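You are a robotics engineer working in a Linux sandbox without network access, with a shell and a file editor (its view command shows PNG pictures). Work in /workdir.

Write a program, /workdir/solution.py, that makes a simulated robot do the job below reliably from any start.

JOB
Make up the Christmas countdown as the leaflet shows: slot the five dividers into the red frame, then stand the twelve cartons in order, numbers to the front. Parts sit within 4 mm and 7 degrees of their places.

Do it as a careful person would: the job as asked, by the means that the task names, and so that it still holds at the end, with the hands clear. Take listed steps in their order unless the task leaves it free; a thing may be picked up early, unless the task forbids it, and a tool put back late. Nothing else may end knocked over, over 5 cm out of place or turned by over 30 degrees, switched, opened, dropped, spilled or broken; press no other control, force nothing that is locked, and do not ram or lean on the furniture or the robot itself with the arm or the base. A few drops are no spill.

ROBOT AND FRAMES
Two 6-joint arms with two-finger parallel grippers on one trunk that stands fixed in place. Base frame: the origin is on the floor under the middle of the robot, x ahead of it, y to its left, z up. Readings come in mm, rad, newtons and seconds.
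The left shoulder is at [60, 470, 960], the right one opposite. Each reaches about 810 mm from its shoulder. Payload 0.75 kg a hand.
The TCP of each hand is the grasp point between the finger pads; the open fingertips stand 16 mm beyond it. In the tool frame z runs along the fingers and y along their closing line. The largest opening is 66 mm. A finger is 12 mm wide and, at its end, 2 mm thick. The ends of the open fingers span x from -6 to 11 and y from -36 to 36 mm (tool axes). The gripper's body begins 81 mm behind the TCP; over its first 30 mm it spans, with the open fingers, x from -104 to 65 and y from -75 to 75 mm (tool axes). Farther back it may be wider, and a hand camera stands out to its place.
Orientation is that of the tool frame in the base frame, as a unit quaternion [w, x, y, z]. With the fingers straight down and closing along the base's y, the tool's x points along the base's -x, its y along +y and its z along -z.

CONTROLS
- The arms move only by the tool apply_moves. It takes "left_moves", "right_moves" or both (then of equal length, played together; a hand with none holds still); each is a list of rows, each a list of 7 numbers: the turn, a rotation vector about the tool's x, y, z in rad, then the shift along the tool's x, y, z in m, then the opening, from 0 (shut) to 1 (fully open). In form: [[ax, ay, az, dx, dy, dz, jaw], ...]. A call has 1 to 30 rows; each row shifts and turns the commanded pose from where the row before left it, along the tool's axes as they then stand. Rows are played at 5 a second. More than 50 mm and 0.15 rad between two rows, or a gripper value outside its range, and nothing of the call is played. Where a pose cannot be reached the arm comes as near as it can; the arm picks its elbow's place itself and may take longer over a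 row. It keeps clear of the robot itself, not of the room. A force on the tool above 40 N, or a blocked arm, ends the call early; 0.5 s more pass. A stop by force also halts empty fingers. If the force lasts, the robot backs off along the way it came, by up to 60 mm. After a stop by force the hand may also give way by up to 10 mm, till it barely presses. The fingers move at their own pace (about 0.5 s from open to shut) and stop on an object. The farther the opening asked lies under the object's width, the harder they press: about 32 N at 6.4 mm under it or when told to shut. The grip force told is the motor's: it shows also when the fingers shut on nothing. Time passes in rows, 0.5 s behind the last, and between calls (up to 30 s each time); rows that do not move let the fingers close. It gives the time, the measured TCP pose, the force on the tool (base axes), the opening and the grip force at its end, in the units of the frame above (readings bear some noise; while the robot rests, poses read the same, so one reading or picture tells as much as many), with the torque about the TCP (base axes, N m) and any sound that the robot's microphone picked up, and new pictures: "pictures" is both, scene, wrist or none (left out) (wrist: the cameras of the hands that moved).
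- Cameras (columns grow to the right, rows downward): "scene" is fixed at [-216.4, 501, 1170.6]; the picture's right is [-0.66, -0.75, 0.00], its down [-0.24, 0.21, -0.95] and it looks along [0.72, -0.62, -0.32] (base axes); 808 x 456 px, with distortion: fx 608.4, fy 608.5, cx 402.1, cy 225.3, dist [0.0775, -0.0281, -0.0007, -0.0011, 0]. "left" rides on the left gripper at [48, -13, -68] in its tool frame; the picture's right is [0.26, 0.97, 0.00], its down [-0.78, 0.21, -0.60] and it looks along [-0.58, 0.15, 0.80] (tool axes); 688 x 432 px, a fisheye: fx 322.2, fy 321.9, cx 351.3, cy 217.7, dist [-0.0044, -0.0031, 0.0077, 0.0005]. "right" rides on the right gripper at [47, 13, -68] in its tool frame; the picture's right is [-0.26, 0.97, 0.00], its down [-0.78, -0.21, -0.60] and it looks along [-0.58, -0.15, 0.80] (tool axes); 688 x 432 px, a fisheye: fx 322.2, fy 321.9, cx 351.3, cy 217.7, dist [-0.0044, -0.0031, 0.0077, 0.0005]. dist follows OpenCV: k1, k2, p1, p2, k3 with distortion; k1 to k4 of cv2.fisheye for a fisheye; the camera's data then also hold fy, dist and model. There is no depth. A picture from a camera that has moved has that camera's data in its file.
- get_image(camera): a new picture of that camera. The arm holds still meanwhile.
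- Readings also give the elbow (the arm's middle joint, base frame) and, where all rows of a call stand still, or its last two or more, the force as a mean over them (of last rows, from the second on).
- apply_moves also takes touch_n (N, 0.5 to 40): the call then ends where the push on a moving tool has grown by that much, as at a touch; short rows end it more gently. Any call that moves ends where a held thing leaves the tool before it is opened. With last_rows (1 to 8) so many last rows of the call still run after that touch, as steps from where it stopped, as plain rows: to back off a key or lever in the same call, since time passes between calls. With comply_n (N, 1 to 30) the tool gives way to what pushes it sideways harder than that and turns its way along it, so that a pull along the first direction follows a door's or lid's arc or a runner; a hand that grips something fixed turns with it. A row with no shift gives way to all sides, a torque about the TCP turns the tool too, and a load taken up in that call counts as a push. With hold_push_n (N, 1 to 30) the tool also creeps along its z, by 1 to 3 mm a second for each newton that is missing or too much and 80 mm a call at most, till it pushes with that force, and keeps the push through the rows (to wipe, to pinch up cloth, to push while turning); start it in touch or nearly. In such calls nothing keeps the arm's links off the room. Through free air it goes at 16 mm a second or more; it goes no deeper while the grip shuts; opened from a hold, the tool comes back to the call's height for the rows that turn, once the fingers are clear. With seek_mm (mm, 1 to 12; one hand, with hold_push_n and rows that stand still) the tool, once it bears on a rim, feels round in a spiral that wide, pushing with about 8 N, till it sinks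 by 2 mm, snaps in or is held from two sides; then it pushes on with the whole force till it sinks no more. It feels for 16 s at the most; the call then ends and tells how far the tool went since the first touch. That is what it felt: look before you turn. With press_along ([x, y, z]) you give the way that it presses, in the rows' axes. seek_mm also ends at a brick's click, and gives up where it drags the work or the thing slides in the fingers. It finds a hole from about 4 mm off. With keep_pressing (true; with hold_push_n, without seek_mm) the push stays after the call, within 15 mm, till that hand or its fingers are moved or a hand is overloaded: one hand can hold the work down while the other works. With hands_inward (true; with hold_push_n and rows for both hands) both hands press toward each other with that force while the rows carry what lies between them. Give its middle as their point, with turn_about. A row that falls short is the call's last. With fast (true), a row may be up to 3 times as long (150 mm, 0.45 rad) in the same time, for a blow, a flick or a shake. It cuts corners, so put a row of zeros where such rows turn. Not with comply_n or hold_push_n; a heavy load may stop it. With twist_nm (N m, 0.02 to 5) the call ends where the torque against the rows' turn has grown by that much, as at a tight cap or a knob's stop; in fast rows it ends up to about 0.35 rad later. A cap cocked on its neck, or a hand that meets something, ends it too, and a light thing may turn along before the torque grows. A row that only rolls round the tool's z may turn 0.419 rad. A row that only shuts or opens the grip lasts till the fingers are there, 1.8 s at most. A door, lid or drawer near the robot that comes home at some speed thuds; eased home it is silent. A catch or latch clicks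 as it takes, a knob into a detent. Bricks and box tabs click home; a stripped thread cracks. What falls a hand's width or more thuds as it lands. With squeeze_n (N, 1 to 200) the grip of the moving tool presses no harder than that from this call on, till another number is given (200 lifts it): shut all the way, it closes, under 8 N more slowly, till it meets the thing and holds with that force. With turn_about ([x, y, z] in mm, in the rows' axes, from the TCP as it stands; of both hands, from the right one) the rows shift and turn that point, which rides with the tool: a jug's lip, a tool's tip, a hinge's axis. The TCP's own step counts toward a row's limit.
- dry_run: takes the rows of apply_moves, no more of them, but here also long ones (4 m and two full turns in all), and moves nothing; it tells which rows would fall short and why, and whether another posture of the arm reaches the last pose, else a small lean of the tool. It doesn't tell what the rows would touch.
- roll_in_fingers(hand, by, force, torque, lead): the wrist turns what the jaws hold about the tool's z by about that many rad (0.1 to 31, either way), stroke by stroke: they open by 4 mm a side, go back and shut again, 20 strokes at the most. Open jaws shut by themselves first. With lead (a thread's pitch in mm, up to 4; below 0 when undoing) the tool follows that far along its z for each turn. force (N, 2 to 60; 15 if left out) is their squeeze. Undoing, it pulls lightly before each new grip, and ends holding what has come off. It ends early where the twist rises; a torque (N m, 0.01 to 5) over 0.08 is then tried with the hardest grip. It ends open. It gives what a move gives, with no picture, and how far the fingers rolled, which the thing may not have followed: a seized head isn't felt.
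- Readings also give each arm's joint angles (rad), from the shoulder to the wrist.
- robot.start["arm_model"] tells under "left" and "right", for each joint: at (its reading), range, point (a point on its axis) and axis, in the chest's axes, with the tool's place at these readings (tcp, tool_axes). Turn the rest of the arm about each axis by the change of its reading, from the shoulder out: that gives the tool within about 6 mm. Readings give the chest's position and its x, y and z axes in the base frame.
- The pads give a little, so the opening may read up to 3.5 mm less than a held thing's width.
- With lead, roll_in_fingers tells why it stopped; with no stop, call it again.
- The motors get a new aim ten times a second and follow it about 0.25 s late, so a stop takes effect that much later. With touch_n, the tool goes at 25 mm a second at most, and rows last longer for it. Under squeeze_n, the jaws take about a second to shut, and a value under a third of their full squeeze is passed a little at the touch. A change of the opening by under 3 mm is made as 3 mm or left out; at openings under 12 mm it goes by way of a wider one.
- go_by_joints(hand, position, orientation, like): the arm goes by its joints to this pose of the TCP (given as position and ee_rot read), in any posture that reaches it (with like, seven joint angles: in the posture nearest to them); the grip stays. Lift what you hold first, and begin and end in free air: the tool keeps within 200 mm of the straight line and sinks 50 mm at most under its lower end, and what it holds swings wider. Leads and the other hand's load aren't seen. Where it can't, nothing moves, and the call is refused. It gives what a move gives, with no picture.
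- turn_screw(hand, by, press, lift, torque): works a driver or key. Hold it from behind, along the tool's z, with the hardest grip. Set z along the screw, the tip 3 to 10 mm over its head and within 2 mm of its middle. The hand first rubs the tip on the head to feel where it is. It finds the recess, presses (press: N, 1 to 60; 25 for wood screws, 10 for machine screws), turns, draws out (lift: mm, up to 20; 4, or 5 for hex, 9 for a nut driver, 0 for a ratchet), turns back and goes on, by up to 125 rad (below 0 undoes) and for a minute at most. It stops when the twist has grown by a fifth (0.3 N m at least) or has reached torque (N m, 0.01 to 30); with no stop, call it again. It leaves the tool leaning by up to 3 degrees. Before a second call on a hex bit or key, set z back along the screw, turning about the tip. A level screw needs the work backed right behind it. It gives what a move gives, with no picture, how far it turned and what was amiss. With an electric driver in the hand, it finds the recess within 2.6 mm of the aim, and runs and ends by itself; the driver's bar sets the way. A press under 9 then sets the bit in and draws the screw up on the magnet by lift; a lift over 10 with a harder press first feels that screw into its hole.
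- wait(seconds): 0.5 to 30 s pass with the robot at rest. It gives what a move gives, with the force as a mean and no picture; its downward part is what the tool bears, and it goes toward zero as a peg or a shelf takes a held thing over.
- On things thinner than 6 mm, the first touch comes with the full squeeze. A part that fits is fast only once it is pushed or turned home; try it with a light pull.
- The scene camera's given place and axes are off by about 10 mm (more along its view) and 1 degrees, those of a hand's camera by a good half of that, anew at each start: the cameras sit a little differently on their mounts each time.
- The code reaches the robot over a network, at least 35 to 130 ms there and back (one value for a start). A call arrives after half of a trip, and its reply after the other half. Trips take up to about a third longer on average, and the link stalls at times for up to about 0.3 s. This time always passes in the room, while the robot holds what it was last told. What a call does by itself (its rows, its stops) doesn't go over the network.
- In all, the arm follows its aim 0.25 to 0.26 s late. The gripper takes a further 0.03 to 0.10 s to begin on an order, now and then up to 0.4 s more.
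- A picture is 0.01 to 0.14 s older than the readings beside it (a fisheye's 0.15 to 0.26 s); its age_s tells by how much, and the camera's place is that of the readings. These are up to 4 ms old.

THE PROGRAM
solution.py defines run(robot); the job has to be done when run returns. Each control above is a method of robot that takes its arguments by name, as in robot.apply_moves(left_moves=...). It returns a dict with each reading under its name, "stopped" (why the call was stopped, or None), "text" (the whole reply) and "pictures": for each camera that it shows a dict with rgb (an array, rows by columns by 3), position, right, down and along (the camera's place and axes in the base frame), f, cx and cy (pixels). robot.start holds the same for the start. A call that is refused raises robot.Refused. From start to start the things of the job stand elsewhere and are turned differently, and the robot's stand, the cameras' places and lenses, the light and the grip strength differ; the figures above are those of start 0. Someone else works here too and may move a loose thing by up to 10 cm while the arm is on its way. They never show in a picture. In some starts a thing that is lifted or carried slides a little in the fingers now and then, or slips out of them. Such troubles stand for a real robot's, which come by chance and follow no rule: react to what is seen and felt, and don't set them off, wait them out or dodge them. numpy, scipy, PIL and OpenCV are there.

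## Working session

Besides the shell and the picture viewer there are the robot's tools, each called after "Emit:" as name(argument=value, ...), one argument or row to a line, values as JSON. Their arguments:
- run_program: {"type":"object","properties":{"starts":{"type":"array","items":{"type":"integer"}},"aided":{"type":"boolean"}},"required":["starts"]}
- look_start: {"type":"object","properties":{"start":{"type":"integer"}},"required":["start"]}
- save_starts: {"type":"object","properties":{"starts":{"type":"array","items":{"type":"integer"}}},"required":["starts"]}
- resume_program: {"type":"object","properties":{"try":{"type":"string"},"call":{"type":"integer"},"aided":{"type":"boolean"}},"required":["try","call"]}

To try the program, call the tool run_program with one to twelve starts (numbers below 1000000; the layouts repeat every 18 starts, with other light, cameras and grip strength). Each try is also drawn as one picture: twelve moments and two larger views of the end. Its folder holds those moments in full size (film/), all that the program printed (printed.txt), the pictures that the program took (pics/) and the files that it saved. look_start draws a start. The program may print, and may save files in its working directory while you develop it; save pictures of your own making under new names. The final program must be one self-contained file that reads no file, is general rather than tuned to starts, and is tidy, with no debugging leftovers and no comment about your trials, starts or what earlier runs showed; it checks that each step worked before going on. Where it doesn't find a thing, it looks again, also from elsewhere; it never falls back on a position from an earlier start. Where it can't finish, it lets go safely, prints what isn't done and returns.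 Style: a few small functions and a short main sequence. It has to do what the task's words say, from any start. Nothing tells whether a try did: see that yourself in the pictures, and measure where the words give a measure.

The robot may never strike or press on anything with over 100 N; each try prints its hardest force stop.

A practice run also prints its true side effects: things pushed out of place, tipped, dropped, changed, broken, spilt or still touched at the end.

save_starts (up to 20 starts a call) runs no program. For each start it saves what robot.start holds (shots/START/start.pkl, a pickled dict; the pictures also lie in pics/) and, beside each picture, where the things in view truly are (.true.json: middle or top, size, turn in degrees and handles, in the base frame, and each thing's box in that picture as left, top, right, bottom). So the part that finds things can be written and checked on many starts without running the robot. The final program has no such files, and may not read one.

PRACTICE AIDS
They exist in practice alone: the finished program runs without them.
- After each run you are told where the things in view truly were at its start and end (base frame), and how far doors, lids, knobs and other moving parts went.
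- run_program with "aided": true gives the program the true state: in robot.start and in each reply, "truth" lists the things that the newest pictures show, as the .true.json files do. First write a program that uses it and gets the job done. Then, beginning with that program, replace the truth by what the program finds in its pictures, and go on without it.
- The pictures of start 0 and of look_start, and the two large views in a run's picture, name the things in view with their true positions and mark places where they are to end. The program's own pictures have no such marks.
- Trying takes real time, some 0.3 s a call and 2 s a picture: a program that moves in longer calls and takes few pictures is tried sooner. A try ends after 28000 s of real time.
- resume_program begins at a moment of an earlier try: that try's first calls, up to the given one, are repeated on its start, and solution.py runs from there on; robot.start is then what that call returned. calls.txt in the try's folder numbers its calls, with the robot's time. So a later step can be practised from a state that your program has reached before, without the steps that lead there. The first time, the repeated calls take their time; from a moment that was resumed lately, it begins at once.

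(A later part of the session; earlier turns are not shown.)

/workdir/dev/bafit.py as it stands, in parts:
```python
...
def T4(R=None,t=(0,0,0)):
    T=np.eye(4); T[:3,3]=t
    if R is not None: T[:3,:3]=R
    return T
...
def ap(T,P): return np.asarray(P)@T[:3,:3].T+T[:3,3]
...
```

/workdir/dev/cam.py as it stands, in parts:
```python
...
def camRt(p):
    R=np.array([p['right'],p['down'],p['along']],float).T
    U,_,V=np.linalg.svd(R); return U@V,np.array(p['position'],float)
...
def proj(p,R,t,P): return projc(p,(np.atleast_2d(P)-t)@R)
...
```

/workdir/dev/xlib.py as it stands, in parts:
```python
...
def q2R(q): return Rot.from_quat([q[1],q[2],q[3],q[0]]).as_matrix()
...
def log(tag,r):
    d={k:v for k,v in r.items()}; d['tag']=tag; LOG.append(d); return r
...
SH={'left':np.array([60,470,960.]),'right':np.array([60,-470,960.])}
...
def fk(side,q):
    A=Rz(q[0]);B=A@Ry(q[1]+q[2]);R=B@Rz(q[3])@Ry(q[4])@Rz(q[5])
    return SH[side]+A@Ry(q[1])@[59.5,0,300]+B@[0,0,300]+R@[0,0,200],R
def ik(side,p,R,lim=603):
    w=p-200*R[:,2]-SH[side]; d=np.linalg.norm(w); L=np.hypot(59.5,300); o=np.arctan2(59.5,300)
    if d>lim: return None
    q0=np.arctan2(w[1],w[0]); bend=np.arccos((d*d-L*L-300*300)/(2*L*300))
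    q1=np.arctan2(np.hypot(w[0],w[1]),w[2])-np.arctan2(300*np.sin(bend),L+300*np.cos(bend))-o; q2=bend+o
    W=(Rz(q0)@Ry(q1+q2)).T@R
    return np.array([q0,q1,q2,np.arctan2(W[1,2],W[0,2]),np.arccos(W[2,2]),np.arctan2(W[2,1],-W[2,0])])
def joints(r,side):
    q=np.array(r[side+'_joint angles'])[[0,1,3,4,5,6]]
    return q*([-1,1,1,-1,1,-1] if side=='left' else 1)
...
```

```bash
cd /workdir && cat dev/bafit.py && cat dev/ba.py && cat solution.py | tail -80
```

```text
# development: multi-view edge fit with shape parameters
from cam import *
from scipy.spatial import ConvexHull
from scipy.sparse import lil_matrix
def T4(R=None,t=(0,0,0)):
    T=np.eye(4); T[:3,3]=t
    if R is not None: T[:3,:3]=R
    return T
def ex(d): return T4(Rot.from_rotvec(d[:3]).as_matrix(),d[3:])
def ap(T,P): return np.asarray(P)@T[:3,:3].T+T[:3,3]
inv=np.linalg.inv
def hull(P):
    e=ConvexHull(np.array(P,float)).equations; return np.unique(e.round(6),axis=0)
def box(a,b): return hull([[x,y,z] for x in (a[0],b[0]) for y in (a[1],b[1]) for z in (a[2],b[2])])
def hidden(c,P,lumps,eps=0.25):
    out=np.zeros(len(P),bool); D=P-c
    for E in lumps:
        a=E[:,:3]@c+E[:,3]+eps; b=D@E[:,:3].T
        with np.errstate(divide='ignore',invalid='ignore'): t=-a/b
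        lo=np.where(b<0,t,0).max(1); hi=np.minimum(np.where(b>=0,t,1).min(1),1)
        out|=lo<hi
    return out
def prism(out,lo,hi,ax):
    # out: outline (u,z); extruded along the other horizontal axis; ax=0: u along x
    def P(u,v,z): return [u,v,z] if ax==0 else [v,u,z]
    E=[]
    for a,b in zip(out,out[1:]+out[:1]):
        E+=[(P(a[0],v,a[1]),P(b[0],v,b[1])) for v in (lo,hi)]+[(P(a[0],lo,a[1]),P(a[0],hi,a[1]))]
    return E
def notch(c,w,top,d,ch,chz,s=1): return [(c-w/2-ch,top),(c-w/2,top-s*chz),(c-w/2,top-s*d),(c+w/2,top-s*d),(c+w/2,top-s*chz),(c+w/2+ch,top)]
def frame(p):
    E=[];Lm=[];hx,hy,H,t=p['fx'],p['fy'],p['fh'],p['ft']
    for ax,(half,off,cs) in enumerate(((hx,hy,[-p['px']/2,p['px']/2]),(hy,hx,[-p['py'],0,p['py']]))):
        def P(u,v,z): return [u,v,z] if ax==0 else [v,u,z]
        mid=sum((notch(c,p['nw'],H,p['nd'],p['ch'],p['chz']) for c in cs),[])
        for s in (-1,1):
            for v,h,z0 in ((s*off,half,0),(s*(off-t),half-t,p['ff'])):
                o=[(-h,H)]+mid+[(h,H),(h,z0),(-h,z0)]
                E+=[(P(a[0],v,a[1]),P(b[0],v,b[1])) for a,b in zip(o,o[1:])]
                if ax==0: E.append((P(-h,v,H),P(-h,v,z0)))
                else: E.pop(-2)
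            E+=[(P(a[0],s*off,a[1]),P(a[0],s*(off-t),a[1])) for a in mid]
            Lm.append(box(P(-half,s*off,0),P(half,s*(off-t),H-p['nd'])))
            k=[-half-p['nw']/2]+cs+[half+p['nw']/2]
            for a,b in zip(k,k[1:]): Lm.append(box(P(a+p['nw']/2,s*off,0),P(b-p['nw']/2,s*(off-t),H)))
    Lm.append(box((-hx,-hy,0),(hx,hy,p['ff'])))
    return E,Lm
def divider(p,long):
    k='l' if long else 's'; L,B,H,S,t=p[k+'L'],p[k+'B'],p[k+'H'],p[k+'S'],p['dt']/2; d=p[k+'d']
    if long: cs=[-p['py'],0,p['py']]; top=sum((notch(c,p['sw'],H,d,p['dch'],p['dchz']) for c in cs),[]); bot=[]
    else: cs=[-p['px']/2,p['px']/2]; top=[]; bot=sum((notch(c,p['ssw'],0,d,p['sch'],p['schz'],-1) for c in cs),[])[::-1]
    o=[(-L,H)]+top+[(L,H),(L,S),(B,S),(B,0)]+bot+[(-B,0),(-B,S),(-L,S)]
    Lm=[box((-t,-L,S),(t,-B+1,H)),box((-t,L,S),(t,B-1,H)),box((-t,-B,0 if long else d),(t,B,H-d if long else H))]
    kk=[-B-2]+cs+[B+2]
    for a,b in zip(kk,kk[1:]): Lm.append(box((-t,a+2,0),(t,b-2,H)))
    return prism(o,-t,t,1),Lm
def stand(p):
    E=[];Lm=[]
    for s in (-1,1):
        a,b=s*p['sg'],s*p['so']; E+=prism([(a,0),(b,0),(b,p['sh']),(a,p['sh'])],-p['sl'],p['sl'],0); Lm.append(box((a,-p['sl'],0),(b,p['sl'],p['sh'])))
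    return E,Lm
def carton(p):
    w,l,e,r,t,H,fl=p['cw'],p['cl'],p['ce'],p['cr'],p['ct'],p['cH'],p['cf']
    o=[(t,r),(w,e),(w,0),(-w,0),(-w,e),(-t,r)]
    E=prism(o,-l,l,0)[:-3]+[([-t,-l,r],[-t,l,r])]
    E+=[x for i,x in enumerate(prism([(-t,r),(-t,H),(t,H),(t,r)],-fl,fl,0)[:9]) if i!=2]
    up=np.array([w-t,0,e-r]);up=up/np.linalg.norm(up)
    for s in (-1,1):
        c=np.array([t,0,r])+up*p['cc']
        ring=[(c+up*p['cR']*np.cos(a)+np.array([0,p['cR']*np.sin(a),0]))*[s,1,1] for a in np.linspace(0,2*np.pi,25)]
        E+=list(zip(ring,ring[1:]))
    return E,[hull([[u,v,z] for u,z in o for v in (-l,l)]),box((-t,-fl,r-1),(t,fl,H))]
def layout(E,step=3,margin=0.8):
    idx=[];fr=[]
    for i,(a,b) in enumerate(E):
        l=np.linalg.norm(np.subtract(b,a)); n=max(1,int(l/step))
        for k in range(n): idx.append(i);fr.append((k+.5)/n)
    return np.array(idx),np.array(fr)
def points(E,lay):
    E=np.array(E,float);a,b=E[lay[0],0],E[lay[0],1];d=b-a
    return a+d*lay[1][:,None],d/(np.linalg.norm(d,axis=1,keepdims=True)+1e-9)
def prep(p):
    if 'img' not in p: p['img']=cv2.GaussianBlur(p['rgb'].astype(np.float32),(0,0),0.6)
def profile(p,uv,n,R,st=0.5):
    prep(p); o=np.arange(-R-st*2,R+st*2+.01,st); tg=n[:,::-1]*[1,-1]
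    acc=0
    for k in (-1,0,1):
        m=(uv[:,None]+o[None,:,None]*n[:,None]+k*tg[:,None]).astype(np.float32)
        acc=acc+cv2.remap(p['img'],m[...,0],m[...,1],cv2.INTER_CUBIC,borderMode=cv2.BORDER_REPLICATE)/3
    g=np.linalg.norm(acc[:,2:]-acc[:,:-2],axis=2)
    return o[1:-1],g,acc[:,1:-1]
def peaks(o,g,R):
    pk=(g[:,1:-1]>=g[:,2:])&(g[:,1:-1]>g[:,:-2]); oo=o[1:-1]
    sc=np.where(pk,np.sqrt(g[:,1:-1])*np.exp(-.5*(oo/(R*.6))**2),0); k=sc.argmax(1)+1; i=np.arange(len(g))
    a,b,c=g[i,k-1],g[i,k],g[i,k+1]
    off=o[k]+(o[1]-o[0])*.5*(a-c)/np.minimum(a-2*b+c,-1e-6)
    return off,np.where(sc.max(1)>0,b,0)
def inimg(uv): return (uv[:,0]>3)&(uv[:,0]<684)&(uv[:,1]>3)&(uv[:,1]<428)&(np.hypot(uv[:,0]-351,uv[:,1]-218)<345)
def draw(p,uvs,s=2,cols=None):
    im=cv2.resize(p['rgb'][:,:,::-1],None,fx=s,fy=s,interpolation=cv2.INTER_CUBIC)
    for k,uv in enumerate(uvs):
        for u in uv: cv2.circle(im,(int(round(((u[0]+.5)*s-.5)*8)),int(round(((u[1]+.5)*s-.5)*8))),6,[(0,255,0),(0,255,255),(255,0,255),(255,255,0)][k%4],-1,cv2.LINE_AA,3)
    return im
TAPER=[(-.6,0,16),(9.3,0,16),(-.6,2,16),(9.3,2,16),(21.5,5.5,-40),(20.8,27.3,-42),(-26,7,-53),(-20,27,-42)]
KNUCK=[(x,y,z) for x,z in [(21,-41),(26,-46),(28.5,-51),(28.5,-56),(25,-61),(25,-90),(-26,-90),(-26,-53)] for y in (6,28)]
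def fingers(w,T=np.eye(4),grow=0.8):
    out=[]
    for s in (-1,1):
        for V in (TAPER,KNUCK):
            E=hull(ap(T,np.array(V)*[1,s,1]+[0,s*w/2,0])); E[:,3]-=grow; out.append(E)
    return out
def mv(lumps,T): return [E@inv(T) for E in lumps]
from bafit import *
from xlib import q2R
from mont import mont
import fing
V,M=pickle.load(open('fing.pkl','rb'))
NOM={v['side']:v['T'] for v in fing.views}
def mount(start,side):
    d=M[(start,side)];C=NOM[side].copy(); C[:3,:3]=Rot.from_rotvec(d[:3]).as_matrix()@C[:3,:3]; C[:3,3]+=d[3:]; return C
PAR=dict(fx=64.5,fy=85.5,fh=29,ft=3,ff=3,px=42,py=42,nw=4,nd=13,ch=1.5,chz=2,lL=90,lB=81,lH=26,lS=13,ld=13,sL=69,sB=60,sH=26,sS=13,sd=13,dt=3,sw=4,dch=1.5,dchz=2,ssw=4,sch=.5,schz=1,sg=1.9,so=10,sh=8,sl=18,cw=18,cl=18,ce=31,cr=46,ct=1.5,cH=58,cf=17,cc=11,cR=10)
def Z(x,y,yaw=0): return T4(Rot.from_euler('z',yaw,degrees=True).as_matrix(),(x,y,746))
OBJ=[('frame',Z(513,80)),('long',Z(383,80)),('long',Z(328,80)),('short',Z(393,305)),('short',Z(333,305)),('short',Z(373,-145))]
OBJ+=[('stand',T.copy()) for k,T in OBJ[1:]]
for x,y,a in [(573,-220,-85),(488,230,-98),(507,-133,-43),(573,305,-94),(583,-80,-63),(508,389,-132),(573,230,-85),(488,-220,-98),(488,305,-78),(488,-70,-94),(590,371,60),(573,-145,-100)]: OBJ.append(('carton',Z(x,y,a+90)))
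def shapes(p): return dict(frame=frame(p),long=divider(p,1),short=divider(p,0),stand=stand(p),carton=carton(p))
SH=shapes(PAR);LAY={k:layout(v[0],2.5) for k,v in SH.items()}
def getviews(run,start):
    out=[]
    for r in pickle.load(open(f'../runs/{run}/log.pkl','rb')):
        s=r.get('side')
        if not s or not r.get('pictures'): continue
        p=r['pictures'][s];R,t=camRt(p); tool=T4(R,t)@inv(NOM[s]); tool[:3,3]=r[s+'_position']
        out.append(dict(p=p,tag=r['tag'],side=s,w=r[s+'_width'],tool=tool,mount=mount(start,s),T=tool@mount(start,s),r=r))
    return out
def scene(SH,objs):
    P=[];D=[];I=[];K=[];Lm=[]
    pts={k:points(v[0],LAY[k]) for k,v in SH.items()}
    for i,(k,T) in enumerate(objs):
        a,d=pts[k];P.append(ap(T,a));D.append(d@T[:3,:3].T);I+= [i]*len(a); Lm+=mv(SH[k][1],T)
    return np.vstack(P),np.vstack(D),np.array(I),Lm
def geo(p,T,P,D):
    Ci=inv(T);uv=projc(p,ap(Ci,P));t=projc(p,ap(Ci,P+D*.1))-uv;l=np.linalg.norm(t,axis=1,keepdims=True)
    return uv,t[:,::-1]*[1,-1]/l,l[:,0]*10
def visible(v,P,D,Lm,far=330):
    T=v['T'];uv,n,l=geo(v['p'],T,P,D); d=np.linalg.norm(P-T[:3,3],axis=1)
    idx=np.flatnonzero(inimg(uv)&(ap(inv(T),P)[:,2]>0)&(d<far)&(l*d/322>.35))
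    return idx[~hidden(T[:3,3],P[idx],Lm+fingers(v['w'],T@inv(v['mount'])))]
def jac(p,T,P,n):
    Pc=ap(inv(T),P);uv=projc(p,Pc)
    return np.stack([((projc(p,ap(inv(ex(e*h)),Pc))-uv)*n).sum(1)/h for e,h in zip(np.eye(6),[1e-4]*3+[1e-2]*3)],1)
def coarse(v,P,D,Lm,rng):
    from scipy.ndimage import gaussian_filter1d
    for R,sd in ((30,1),(10,.3)):
        i=visible(v,P,D,Lm);i=i[rng.permutation(len(i))[:700]];uv,n,_=geo(v['p'],v['T'],P[i],D[i]);J=jac(v['p'],v['T'],P[i],n)
        o,g,c=profile(v['p'],uv,n,R,1);g=g/(c.mean(2)+25);S=g/(g+.1);S-=gaussian_filter1d(S,5,axis=1)
        C=np.diag(np.array([.04,.04,.04,5,5,5])*sd)**2;mu=np.zeros(6)
        for sig in ([4,3,2,1.5,1,1] if R==30 else [1.5,1,.7,.7]):
            X=rng.multivariate_normal(mu,C,2500);B=gaussian_filter1d(S,sig,axis=1)
            sc=B[np.arange(len(i)),np.clip(np.rint(X@J.T-o[0]).astype(int),0,len(o)-1)].mean(1)
            top=X[np.argsort(-sc)[:40]];mu=top[:5].mean(0);C=np.cov(top.T)*1.3
        v['T']=v['T']@ex(mu)
def measure(v,P,D,Lm,R):
    i=visible(v,P,D,Lm);uv,n,_=geo(v['p'],v['T'],P[i],D[i]);o,g,c=profile(v['p'],uv,n,R);off,st=peaks(o,g,R)
    from scipy.spatial import cKDTree
    pr=cKDTree(uv).query_pairs(6,output_type='ndarray');d=uv[pr[:,0]]-uv[pr[:,1]];dn=np.abs((d*n[pr[:,0]]).sum(1))
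    bad=pr[(np.abs((n[pr[:,0]]*n[pr[:,1]]).sum(1))>.9)&(dn>.5)&(dn<3.2)].ravel()
    w=np.clip(st/c.mean((1,2))/.15,0,1);w[bad]*=.1
    v.update(i=i,n=n,q=uv+n*off[:,None],wt=w)
def refine(v,P,D,Lm,Rs=(3,2,1.5)):
    for R in Rs:
        measure(v,P,D,Lm,R)
        for it in range(4):
            uv=projc(v['p'],ap(inv(v['T']),P[v['i']]));r=((v['q']-uv)*v['n']).sum(1);J=jac(v['p'],v['T'],P[v['i']],v['n']);w=v['wt']/(1+(r/(R/3))**2)
            v['T']=v['T']@ex(np.linalg.solve(J.T@(J*w[:,None]),J.T@(w*r)))
    v['fit']=(v['wt']*(np.abs(r)<.7)).sum()/v['wt'].sum()
if __name__=='__main__':
    views=[v for v in getviews('005_start9',9) if v['tag'] in('frame','side')]
    P,D,I,Lm=scene(SH,OBJ);rng=np.random.default_rng(0)
    for v in views:
        T0=v['T'].copy();coarse(v,P,D,Lm,rng);refine(v,P,D,Lm)
        E=v['T']@inv(v['mount']);print(v['side'],v['tag'],round(v['fit'],2),E[:3,3]-v['tool'][:3,3],np.degrees(Rot.from_matrix(E[:3,:3]@v['tool'][:3,:3].T).as_rotvec()))
    pickle.dump([v['T'] for v in views],open('ba_T.pkl','wb'))
    mont([draw(v['p'],[geo(v['p'],v['T'],P[v['i']],D[v['i']])[0]],1.2) for v in [views[k] for k in (0,1,31,32,61,66)]],'a.png',2,1)
        s.r.wait(seconds=0.5)
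        r=log(tag,s.r.get_image(camera=s.side)); return r
SH={'left':np.array([60,470,960.]),'right':np.array([60,-470,960.])}
def Ry(a): return np.array([[np.cos(a),0,np.sin(a)],[0,1,0],[-np.sin(a),0,np.cos(a)]])
def Rz(a): return np.array([[np.cos(a),-np.sin(a),0],[np.sin(a),np.cos(a),0],[0,0,1]])
def fk(side,q):
    A=Rz(q[0]);B=A@Ry(q[1]+q[2]);R=B@Rz(q[3])@Ry(q[4])@Rz(q[5])
    return SH[side]+A@Ry(q[1])@[59.5,0,300]+B@[0,0,300]+R@[0,0,200],R
def ik(side,p,R,lim=603):
    w=p-200*R[:,2]-SH[side]; d=np.linalg.norm(w); L=np.hypot(59.5,300); o=np.arctan2(59.5,300)
    if d>lim: return None
    q0=np.arctan2(w[1],w[0]); bend=np.arccos((d*d-L*L-300*300)/(2*L*300))
    q1=np.arctan2(np.hypot(w[0],w[1]),w[2])-np.arctan2(300*np.sin(bend),L+300*np.cos(bend))-o; q2=bend+o
    W=(Rz(q0)@Ry(q1+q2)).T@R
    return np.array([q0,q1,q2,np.arctan2(W[1,2],W[0,2]),np.arccos(W[2,2]),np.arctan2(W[2,1],-W[2,0])])
def joints(r,side):
    q=np.array(r[side+'_joint angles'])[[0,1,3,4,5,6]]
    return q*([-1,1,1,-1,1,-1] if side=='left' else 1)
def goq(s,p,R,tag='',pic=False,still=2,step=40,**kw):
    p=np.array(p,float)
    rows=rows_between(s.p,s.R,p,R,s.jaw,step)+[[0]*6+[s.jaw]]*still
    while rows:
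        last=len(rows)<=30
        s.last=log(tag,s.r.apply_moves(**{s.side+'_moves':rows[:30]},**({'pictures':'wrist'} if pic and last else {}),**kw)); rows=rows[30:]
        LOG[-1]['side']=s.side; LOG[-1]['cmd']=(p,R); LOG[-1]['jaw']=s.jaw
    s.p,s.R=p,R
    if s.last['stopped']: print(tag,'STOPPED',s.last['stopped'])
    return s.last
Arm.goq=goq
def rows_q(side,p0,R0,q0,q1,jaw,step=40,turn=0.12):
    n=1
    while True:
        rows=[];p,R=p0,R0;ok=True
        for i in range(1,n+1):
            p2,R2=fk(side,q0+(q1-q0)*i/n); rv=Rot.from_matrix(R.T@R2).as_rotvec(); d=R.T@(p2-p)
            if np.linalg.norm(rv)>turn or np.linalg.norm(d)>step: ok=False;break
            rows.append([*map(float,rv),*map(float,d/1000),jaw]); p,R=p2,R2
        if ok: return rows
        n+=1
def goq(s,p,R,tag='',pic=False,still=2,step=40,**kw):
    p=np.array(p,float)
    rows=rows_q(s.side,s.p,s.R,ik(s.side,s.p,s.R,606),ik(s.side,p,R,606),s.jaw,step)+[[0]*6+[s.jaw]]*still
    while rows:
        last=len(rows)<=30
        s.last=log(tag,s.r.apply_moves(**{s.side+'_moves':rows[:30]},**({'pictures':'wrist'} if pic and last else {}),**kw)); rows=rows[30:]
        LOG[-1]['side']=s.side; LOG[-1]['cmd']=(p,R); LOG[-1]['jaw']=s.jaw
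        if 'out of reach' in s.last['text']: print(tag,'SHORT',[l for l in s.last['text'].split('\n') if 'reach' in l])
    s.p,s.R=p,R
    if s.last['stopped']: print(tag,'STOPPED',s.last['stopped']); s.p,s.R=s.pose()
    return s.last
Arm.goq=goq
def run(robot):
    log('start',robot.start)
    rng=np.random.default_rng(1)
    F=np.array([513,80,0.])
    L=Arm(robot,'left');A=Arm(robot,'right')
    for a,sg in ((A,-1),(L,1)):
        a.p,a.R=np.array([300.,sg*400,1000]),DOWN
        r=log('gbj',robot.go_by_joints(hand=a.side,position=a.p.tolist(),orientation=R2q(DOWN))); LOG[-1].update(side=a.side,cmd=(a.p,a.R)); print(r['text'])
    for a,sg in ((A,-1),(L,1)):
        n=0
        while n<45:
            yaw=rng.choice([0,90,-90])+rng.uniform(-10,10)
            lean=rng.uniform(0,40); az=rng.uniform(-10,100)
            ax=np.array([-sg*np.sin(np.radians(az)),-np.cos(np.radians(az)),0])
            R=Rot.from_rotvec(ax*np.radians(lean)).as_matrix()@rz(yaw)@DOWN
            p=np.array([rng.uniform(330,570),sg*rng.uniform(0,350),rng.uniform(880,910)])
            q=ik(a.side,p,R,598)
            if q is None or abs(q[5])>2.9 or q[4]<.35: continue
            a.goq(p,R,'far',still=2); n+=1
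            d=rng.choice([-1,1],6)*np.array([.012,.045,.035,.025,.025,.025]); d[2]=abs(d[2]) if q[2]<.6 else d[2]
            a.goq(*fk(a.side,q+d),'near',still=2)
        a.goq([300,sg*400,1000],DOWN,'park')
    A.goq([330,-170,1000],ry(0)@rx(45)@rz(90)@DOWN,'obs')
    for yaw in (0,90,180,-90):
        L.goq([330,130,1000],rz(yaw-20 if yaw==180 else yaw)@DOWN,'pose'); log('grip',robot.get_image(camera='right')); log('scene',robot.get_image(camera='scene'))
    L.jaw=0
    for yaw in (-90,0):
        L.goq([330,130,1000],rz(yaw)@DOWN,'pose',still=4); log('grip',robot.get_image(camera='right')); log('scene',robot.get_image(camera='scene'))
    save()
```

```bash
cd /workdir && cat dev/fing.py dev/t8.py dev/mont.py dev/crop.py; cat runs/006_start9/printed.txt | head -40; ls runs/006_start9/pics | head -30; cat shots/0/*.true.json 2>/dev/null | head -c 1500; ls shots/0 shots/0/*
```

```text
from bafit import *
from xlib import q2R
from mont import mont
views=[]
def add(r,side,key):
    p=r['pictures'][side];R,t=camRt(p);Rt=q2R(r[side+'_ee_rot'])
    views.append(dict(p=p,w=r[side+'_width'],key=key,side=side,T=T4(Rt.T@R,Rt.T@(t-r[side+'_position']))))
for s in range(18):
    d=pickle.load(open(f'../shots/{s}/start.pkl','rb'))
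    for side in ('left','right'): add(d,side,(s,side))
for r in pickle.load(open('../runs/003_start9/log.pkl','rb')):
    if r['tag']=='finger' and r['jaw']>.1: add(r,r['side'],(9,r['side']))
for side in ('left','right'):
    Ts=[v['T'] for v in views[:36] if v['side']==side]; T=T4(Rot.from_matrix([T[:3,:3] for T in Ts]).mean().as_matrix(),np.mean([T[:3,3] for T in Ts],0)); print(side,T[:3,3],Rot.from_matrix(T[:3,:3]).as_rotvec().round(4).tolist())
    for v in views:
        if v['side']==side: v['T']=T
keys=sorted({v['key'] for v in views})
# tipfar, tipnear, topfar(inner), outer tip, outer knuckle point
V0=np.array([[-2,0,16],[7,0,16],[-18,0,-50],[7,1.5,16],[19,15,-42]],float)
V0[2]=[-19,0,-53]
def edges(V,w):
    E=[]
    for s in (-1,1):
        W=V*[1,s,1]+[0,s*w/2,0]
        E+=[(W[0],W[0]+(W[2]-W[0])*.75),(W[0],W[1]),(W[3],W[3]+(W[4]-W[3])*.75)]
    return E
lay=layout(edges(V0,66),1.5)
def geo(v,V,d):
    P,D=points(edges(V,v['w']),lay); C=v['T'].copy(); C[:3,:3]=Rot.from_rotvec(d[:3]).as_matrix()@C[:3,:3]; C[:3,3]+=d[3:]
    Ci=inv(C); uv=projc(v['p'],ap(Ci,P)); t=projc(v['p'],ap(Ci,P+D*.1))-uv; t/=np.linalg.norm(t,axis=1,keepdims=True)
    return uv,t[:,::-1]*[1,-1]
M={k:np.zeros(6) for k in keys}
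if __name__=='__main__':
  # coarse: translation by random search on the edge strength
  rng=np.random.default_rng(0)
  for v in views[:36]:
    prep(v['p']); g=np.log(v['p']['img'].mean(2)+15); best=np.zeros(6)
    for sig,sd,n in ((5,4,600),(2.5,1.5,300),(1.2,.5,200)):
        b=cv2.GaussianBlur(g,(0,0),sig); gx,gy=cv2.Sobel(b,-1,1,0),cv2.Sobel(b,-1,0,1); sc=[];c=[]
        for i in range(n):
            d=best+np.r_[0,0,0,rng.normal(0,sd,3)]; uv,nn=geo(v,V0,d); u=np.clip(uv.round().astype(int),0,[687,431])
            sgn=np.array([1,-1,-1,-1,1,1])[lay[0]]
            e=(gx[u[:,1],u[:,0]]*nn[:,0]+gy[u[:,1],u[:,0]]*nn[:,1])*sgn
            sc.append(np.tanh(np.abs(e)*sig).mean());c.append(d)
        best=c[int(np.argmax(sc))]
    M[v['key']]=best
  V=V0.copy()
  for R in (6,4,3,2,2):
    for v in views:
        uv,n=geo(v,V,M[v['key']]); o,g,_=profile(v['p'],uv,n,R); off,st=peaks(o,g,R)
        v['q']=uv+n*off[:,None];v['n']=n;v['wt']=np.minimum(st/15,1)*inimg(uv)
    def unpack(x):
        V=V0.copy(); V[0,0]+=x[0];V[1,0]+=x[1];V[2,0]+=x[2];V[3,:2]+=x[3:5];V[4,:2]+=x[5:7];V[2,1]+=x[7];V[:2,1]+=x[8];V[1,2]+=x[9]; return V,x[10:].reshape(-1,6)
    def f(x):
        V,m=unpack(x); res=[(m/[.007,.007,.007,3,3,3]).ravel()*.7,x[:10]/5]
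        for v in views: res.append(((geo(v,V,m[keys.index(v['key'])])[0]-v['q'])*v['n']).sum(1)*v['wt'])
        return np.concatenate(res)
    if R==6: x=np.r_[np.zeros(10),np.concatenate([M[k] for k in keys])]
    N=len(lay[0]);sp=lil_matrix((len(f(x)),len(x)));n0=len(x)
    for i in range(len(x)-10): sp[i,10+i]=1
    sp[len(x)-10:,:10]=1
    for j,v in enumerate(views): k=10+6*keys.index(v['key']); sp[n0+j*N:n0+(j+1)*N,k:k+6]=1
    from scipy.optimize._numdiff import approx_derivative
    for it in range(6):
        r=f(x);J=approx_derivative(f,x,sparsity=sp,method='2-point').toarray(); w=np.ones(len(r)); w[n0:]=1/(1+(r[n0:]/.5)**2)
        x=x-np.linalg.solve(J.T@(J*w[:,None]),J.T@(w*r))
    V,m=unpack(x);M=dict(zip(keys,m)); print(R,np.median(np.abs(r[n0:])))
  print(V); 
  for j,v in enumerate(views): print(v['key'],v['w'],np.degrees(M[v['key']][:3]),M[v['key']][3:],np.abs(r[n0+j*N:n0+(j+1)*N]).mean().round(2))
  print(m.mean(0),m.std(0),np.degrees(m[:,:3].std(0)))
  pickle.dump((V,M),open('fing.pkl','wb'))
  mont([draw(v['p'],[geo(v,V,M[v['key']])[0]],1) for v in views[:4]+views[37:41]+views[-1:]],'a.png',3,.8)
from bafit import *
import xlib
from xlib import Ry,Rz,SH
out=pickle.load(open('err9.pkl','rb'))
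def chain(side,q):
    Ts=[T4(None,SH[side])]
    for k,(off,ax) in enumerate([((0,0,0),Rz),((0,0,0),Ry),((59.5,0,300),Ry),((0,0,300),Rz),((0,0,0),Ry),((0,0,0),Rz)]): Ts.append(Ts[-1]@T4(ax(q[k]),off))
    return Ts[1:],Ts[-1]@T4(None,(0,0,200))
def twist(side,q):
    Ts,E=chain(side,q);J=[]
    for T,a in zip(Ts,[2,1,1,2,1,2]): J.append(np.r_[T[:3,a],np.cross(T[:3,a],E[:3,3]-T[:3,3])])
    return np.array(J).T,Ts,E
for side in ('right','left'):
    V=[v for v in out if v['side']==side and v['fit']>.75]
    Y=[];X=[];pq=None;sg=np.zeros(6)
    for v in V:
        q=xlib.ik(side,v['read'][:3,3],v['read'][:3,:3],607);J,Ts,E=twist(side,q)
        y=np.r_[Rot.from_matrix(v['true'][:3,:3]@v['read'][:3,:3].T).as_rotvec(),v['true'][:3,3]-v['read'][:3,3]]
        if pq is not None: sg=np.clip(sg+(q-pq)/.003,-1,1)
        pq=q;R=E[:3,:3]
        tool=np.block([[R,0*R],[0*R,R]]); w=Ts[4][:3,3]
        def grav(k):
            cs=[(Ts[1][:3,3]+Ts[2][:3,3])/2,(Ts[2][:3,3]+w)/2,w+R[:,2]*90];ms=[.8,.7,.9]
            return sum(np.cross(c-Ts[k][:3,3],[0,0,-m])@J[:3,k] for c,m in list(zip(cs,ms))[max(0,min(k-1,2)):])/500
        X.append(dict(off=J,tool=tool,shift=np.eye(6)[:,3:],base=np.vstack([np.eye(3),np.cross(np.eye(3),E[:3,3]-SH[side]).T])[:,:2],grav=np.stack([J[:,k]*grav(k) for k in (1,2,3,4)],1),back=J*sg,gain=J*q));Y.append(y);v['y']=y
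    Y=np.array(Y);W=np.array([200,200,200,1,1,1.])
    print(side,len(V))
    for ks in (['off','shift'],['off','shift','tool'],['off','shift','tool','grav'],['off','shift','tool','grav','back'],['off','shift','tool','grav','back','gain','base']):
        A=np.concatenate([np.concatenate([x[k] for k in ks],1)*W[:,None] for x in X]);b=(Y*W).ravel()
        pr=np.concatenate([{'off':[.03]*6,'tool':[.03]*3+[3]*3,'shift':[5]*3,'base':[.01]*2,'grav':[.03]*4,'back':[.005]*6,'gain':[.02]*6}[k] for k in ks])
        c=np.linalg.solve(A.T@A+np.diag(.3/pr)**2,A.T@b);r=(b-A@c).reshape(-1,6)/W
        print(ks,np.degrees(r[:,:3].std(0)),r[:,3:].std(0));print('   ',np.where(pr<1,c*1000,c).round(1))
    if side=='left':
        for v in V:
            if v['tag'] in('stair2','stair1'): print(v['tag'],v['read'][:3,3],np.degrees(v['y'][:3]),v['y'][3:])
import cv2,sys,numpy as np
def mont(files,out,cols=2,scale=1.0,rot=True):
    ims=[]
    for f in files:
        im=cv2.imread(f) if isinstance(f,str) else f
        if rot: im=im[::-1,::-1]
        im=cv2.resize(im,None,fx=scale,fy=scale,interpolation=cv2.INTER_CUBIC if scale>1 else cv2.INTER_AREA)
        if isinstance(f,str): cv2.putText(im,f.split('/')[-1][:-4],(5,15),0,0.5,(0,255,255),1)
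        ims.append(im)
    h=max(i.shape[0] for i in ims);w=max(i.shape[1] for i in ims)
    ims=[cv2.copyMakeBorder(i,0,h-i.shape[0],0,w-i.shape[1],0) for i in ims]
    while len(ims)%cols: ims.append(ims[0]*0)
    cv2.imwrite(out,np.vstack([np.hstack(ims[i:i+cols]) for i in range(0,len(ims),cols)]))
if __name__=='__main__':
    mont(sys.argv[4:],sys.argv[1],int(sys.argv[2]),float(sys.argv[3]))
import cv2,sys,numpy as np
def crop(im,x0,y0,x1,y1,s,grid=True,gamma=1.0):
    # coordinates in the picture turned by 180 degrees
    im=im[::-1,::-1][y0:y1,x0:x1]
    if gamma!=1: im=(255*(im/255.)**gamma).astype(np.uint8)
    im=cv2.resize(im,None,fx=s,fy=s,interpolation=cv2.INTER_CUBIC)
    if grid:
        for x in range((x0+19)//20*20,x1,20):
            cv2.line(im,(int((x-x0+.5)*s),0),(int((x-x0+.5)*s),8),(0,255,255)); cv2.putText(im,str(x),(int((x-x0)*s)-8,20),0,0.35,(0,255,255))
        for y in range((y0+19)//20*20,y1,20):
            cv2.line(im,(0,int((y-y0+.5)*s)),(8,int((y-y0+.5)*s)),(0,255,255)); cv2.putText(im,str(y),(10,int((y-y0)*s)+6),0,0.35,(0,255,255))
    return im
if __name__=='__main__':
    a=sys.argv
    cv2.imwrite(a[1],crop(cv2.imread(a[2]),*map(int,a[3:8]),gamma=float(a[8]) if len(a)>8 else 1))
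time: 2.1
left_position: [373.4, 250.0, 1064.4]
left_ee_rot: [-0.007, 0.002, 1.0, 0.004]
left_wrist_force: [1.5, -0.3, 0.3]
left_moment: [-0.04, 0.12, -0.01]
left_width: 66.0
left_grasp_force: 0.0
left_joint angles: [0.611, 0.091, 0.0, 1.443, 0.002, 1.625, 0.607]
left_elbow: [131.0, 419.9, 1252.8]
right_position: [299.9, -399.2, 996.8]
right_ee_rot: [-0.01, 0.001, 1.0, -0.003]
right_wrist_force: [8.1, 2.8, 3.5]
right_moment: [-0.04, 0.19, 0.0]
right_width: 66.0
right_grasp_force: 0.2
right_joint angles: [0.286, -0.321, 0.0, 2.117, 0.002, 1.365, 0.286]
right_elbow: [23.0, -481.0, 1262.8]
chest position: [0.1, -0.0, 960.0]
chest axes: [[1.0, -0.0001, 0.0], [0.0001, 1.0, 0.0], [0.0, 0.0, 1.0]]
time: 3.7
left_position: [300.2, 399.1, 996.5]
left_ee_rot: [-0.008, 0.002, 1.0, 0.003]
left_wrist_force: [7.8, -3.1, 3.1]
left_moment: [0.03, 0.19, -0.01]
left_width: 66.0
left_grasp_force: 0.1
left_joint angles: [0.288, -0.321, 0.0, 2.119, 0.0, 1.361, 0.283]
left_elbow: [22.9, 481.0, 1263.0]
right_position: [299.6, -399.3, 996.5]
right_ee_rot: [-0.01, 0.001, 1.0, -0.003]
right_wrist_force: [8.3, 3.3, 2.7]
right_moment: [-0.01, 0.2, 0.02]
right_width: 66.0
right_grasp_force: 0.1
right_joint angles: [0.286, -0.323, 0.0, 2.119, 0.002, 1.365, 0.286]
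right_elbow: [23.0, -481.0, 1262.8]
chest position: [0.1, -0.0, 960.0]
chest axes: [[1.0, 0.0, 0.0], [0.0, 1.0, 0.0], [0.0, 0.0, 1.0]]
000_left.json
000_left.png
000_right.json
000_right.png
000_scene.json
000_scene.png
228_right.json
228_right.png
229_scene.json
229_scene.png
231_right.json
231_right.png
232_scene.json
232_scene.png
235_right.json
235_right.png
236_scene.json
236_scene.png
238_right.json
238_right.png
239_scene.json
239_scene.png
241_right.json
241_right.png
242_scene.json
242_scene.png
244_right.json
244_right.png
245_scene.json
245_scene.png
shots/0/start.pkl

shots/0:
pics
start.pkl

shots/0/pics:
000_left.json
000_left.png
000_left.true.json
000_right.json
000_right.png
000_right.true.json
000_scene.json
000_scene.png
000_scene.true.json
```

View /workdir/start0/pics/000_scene.png

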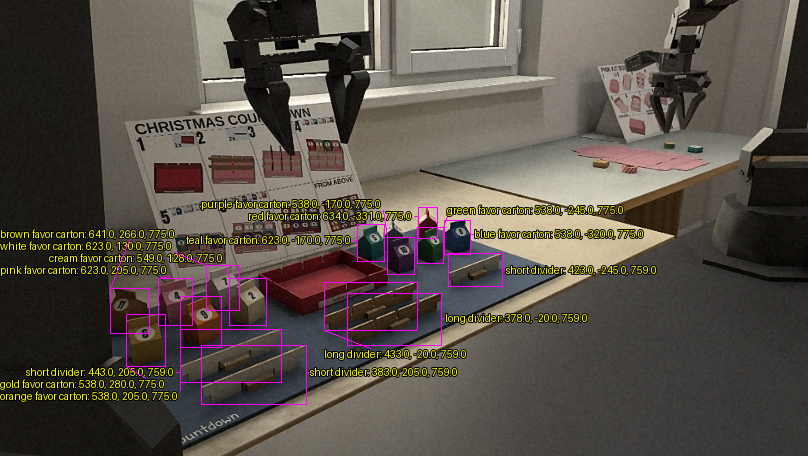

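```bash
cd /workdir/dev && python mont.py a.png 2 1.2 ../runs/006_start9/pics/{228,231,235,238,241,244}_right.png && cat > t9.py <<'E'
from xlib import *
import pickle
L=pickle.load(open('../runs/006_start9/log.pkl','rb'))
for side in ('right','left'):
    rows=[];prev=None
    for r in L:
        if r.get('side')!=side or r['tag'] not in('far','near'): continue
        qc=ik(side,*r['cmd'],607); q=joints(r,side)
        rows.append((r['tag'],qc,q))
    out=[]
    for i in range(1,len(rows)):
        t,qc,q=rows[i]; d=qc-rows[i-1][1]
        out.append((t,qc,q-qc,d))
    for k in range(6):
        X=[];Y=[]
        for t,qc,e,d in out:
            if abs(d[k])<.03 and k in(1,2): continue
            if abs(d[k])<.011: continue
            p,R=fk(side,qc)
            X.append([np.sign(d[k])*(t=='far'),np.sign(d[k])*(t=='near'),1,np.hypot(*(p-SH[side])[:2])/500-1]);Y.append(e[k]*1000)
        X=np.array(X);Y=np.array(Y);c=np.linalg.lstsq(X,Y,rcond=None)[0]
        r=Y-X@c
        print(side,k,len(Y),c,'res far',r[X[:,0]!=0].std().round(1),'near',r[X[:,1]!=0].std().round(1))
E
python t9.py
```

```text
right 0 86 [-1.39 -1.78  0.9  -1.56] res far 2.3 near 2.3
right 1 85 [-12.65 -13.73  19.18  25.96] res far 3.3 near 4.6
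right 2 87 [-7.25 -7.59  2.66  1.  ] res far 3.7 near 5.3
right 3 86 [-4.09 -3.31 -1.97 -3.62] res far 4.6 near 5.3
right 4 88 [-3.65 -2.58  5.5   2.56] res far 4.2 near 4.3
right 5 89 [-4.12 -3.19  0.69  0.49] res far 6.2 near 5.5
left 0 87 [-1.05 -1.56 -0.55  3.86] res far 5.5 near 2.8
left 1 87 [-15.55 -13.94  17.86   9.67] res far 11.4 near 4.1
left 2 86 [-10.43  -5.98  11.05  29.28] res far 20.1 near 6.0
left 3 89 [ -3.83  -1.96   1.1  -17.72] res far 14.7 near 4.1
left 4 89 [-3.4  -2.77 -1.47 -4.81] res far 8.0 near 4.2
left 5 88 [-9.27 -3.34 -2.69 75.52] res far 59.4 near 11.4
```

View /workdir/dev/a.png

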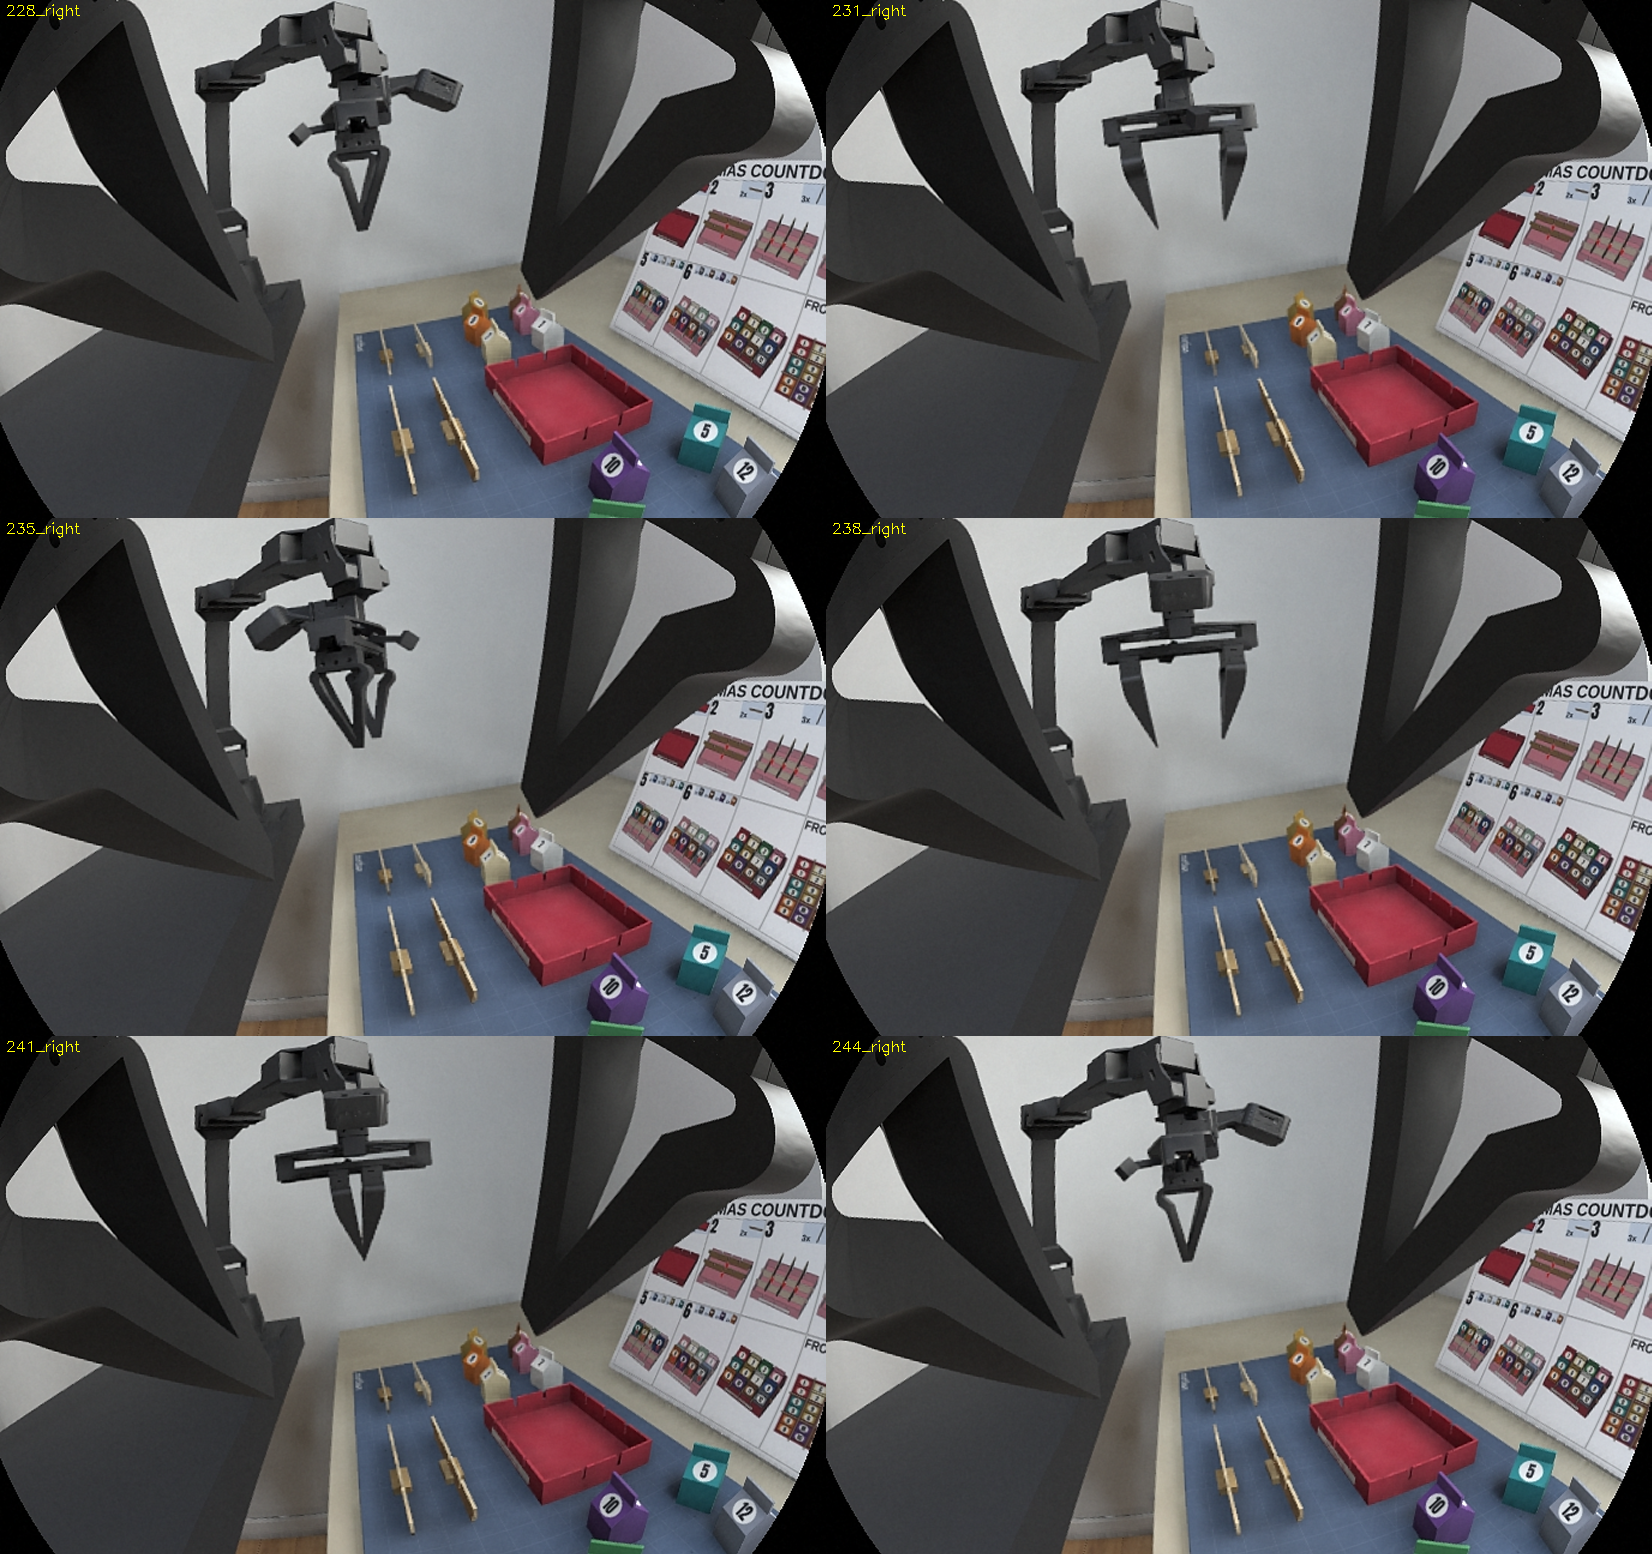

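```bash
cd /workdir/dev && cat > t10.py <<'E'
from ba import *
import xlib
L=pickle.load(open('../runs/006_start9/log.pkl','rb'))
ims=[]
last=None
for r in L:
    if 'left_position' in r: last=r
    if r['tag']=='grip':
        p=r['pictures']['right'];R,t=camRt(p)
        Tl=T4(q2R(last['left_ee_rot']),last['left_position'])
        ims.append((p,R,t,Tl))
out=[]
for k,plane in ((5,'xz'),(4,'yz')):
    p,R,t,Tl=ims[k]
    # rectified view of the tool plane
    s=4
    U,Zz=np.meshgrid(np.arange(-170,170,1/s),np.arange(-260,60,1/s))
    P=np.stack([U*(plane=='xz'),U*(plane=='yz'),Zz],-1).reshape(-1,3)
    uv=proj(p,R,t,ap(Tl,P)).reshape(*U.shape,2).astype(np.float32)
    im=cv2.remap(p['rgb'][:,:,::-1],uv[...,0],uv[...,1],cv2.INTER_CUBIC)
    for u in range(-160,170,20):
        cv2.line(im,((u+170)*s,0),((u+170)*s,im.shape[0]),(0,200,200),1);cv2.putText(im,str(u),((u+170)*s+2,12),0,.45,(0,0,255))
    for z in range(-260,60,20):
        cv2.line(im,(0,(z+260)*s),(im.shape[1],(z+260)*s),(0,200,200),1);cv2.putText(im,str(z),(2,(z+260)*s-2),0,.45,(0,0,255))
    out.append(im)
cv2.imwrite('a.png',cv2.resize(np.hstack(out),None,fx=.7,fy=.7,interpolation=cv2.INTER_AREA))
prev=None
for r in L:
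    if r.get('side')=='left' and r['tag'] in('far','near'):
        qc=xlib.ik('left',*r['cmd'],607); q=xlib.joints(r,'left')
        if np.abs(q-qc).max()>.05: print(r['tag'],r['time'],qc,(q-qc)*1000,[l for l in r['text'].split('\n') if not l.startswith(('left_','right_','chest','time'))])
E
python t10.py
```

```text
left [ 47.52 -12.92 -68.4 ] [-0.5438, -0.4181, 1.2638]
right [ 47.83  12.71 -67.09] [-0.4478, -0.5825, 1.7594]
far 400.0 [-0.28 -0.14  2.44 -0.96  0.59  2.18] [ -32.64   99.93 -130.98  103.89   45.32 -415.35] ["left joints allow a turn about the tool's z of: [1.222, -4.712]"]
```

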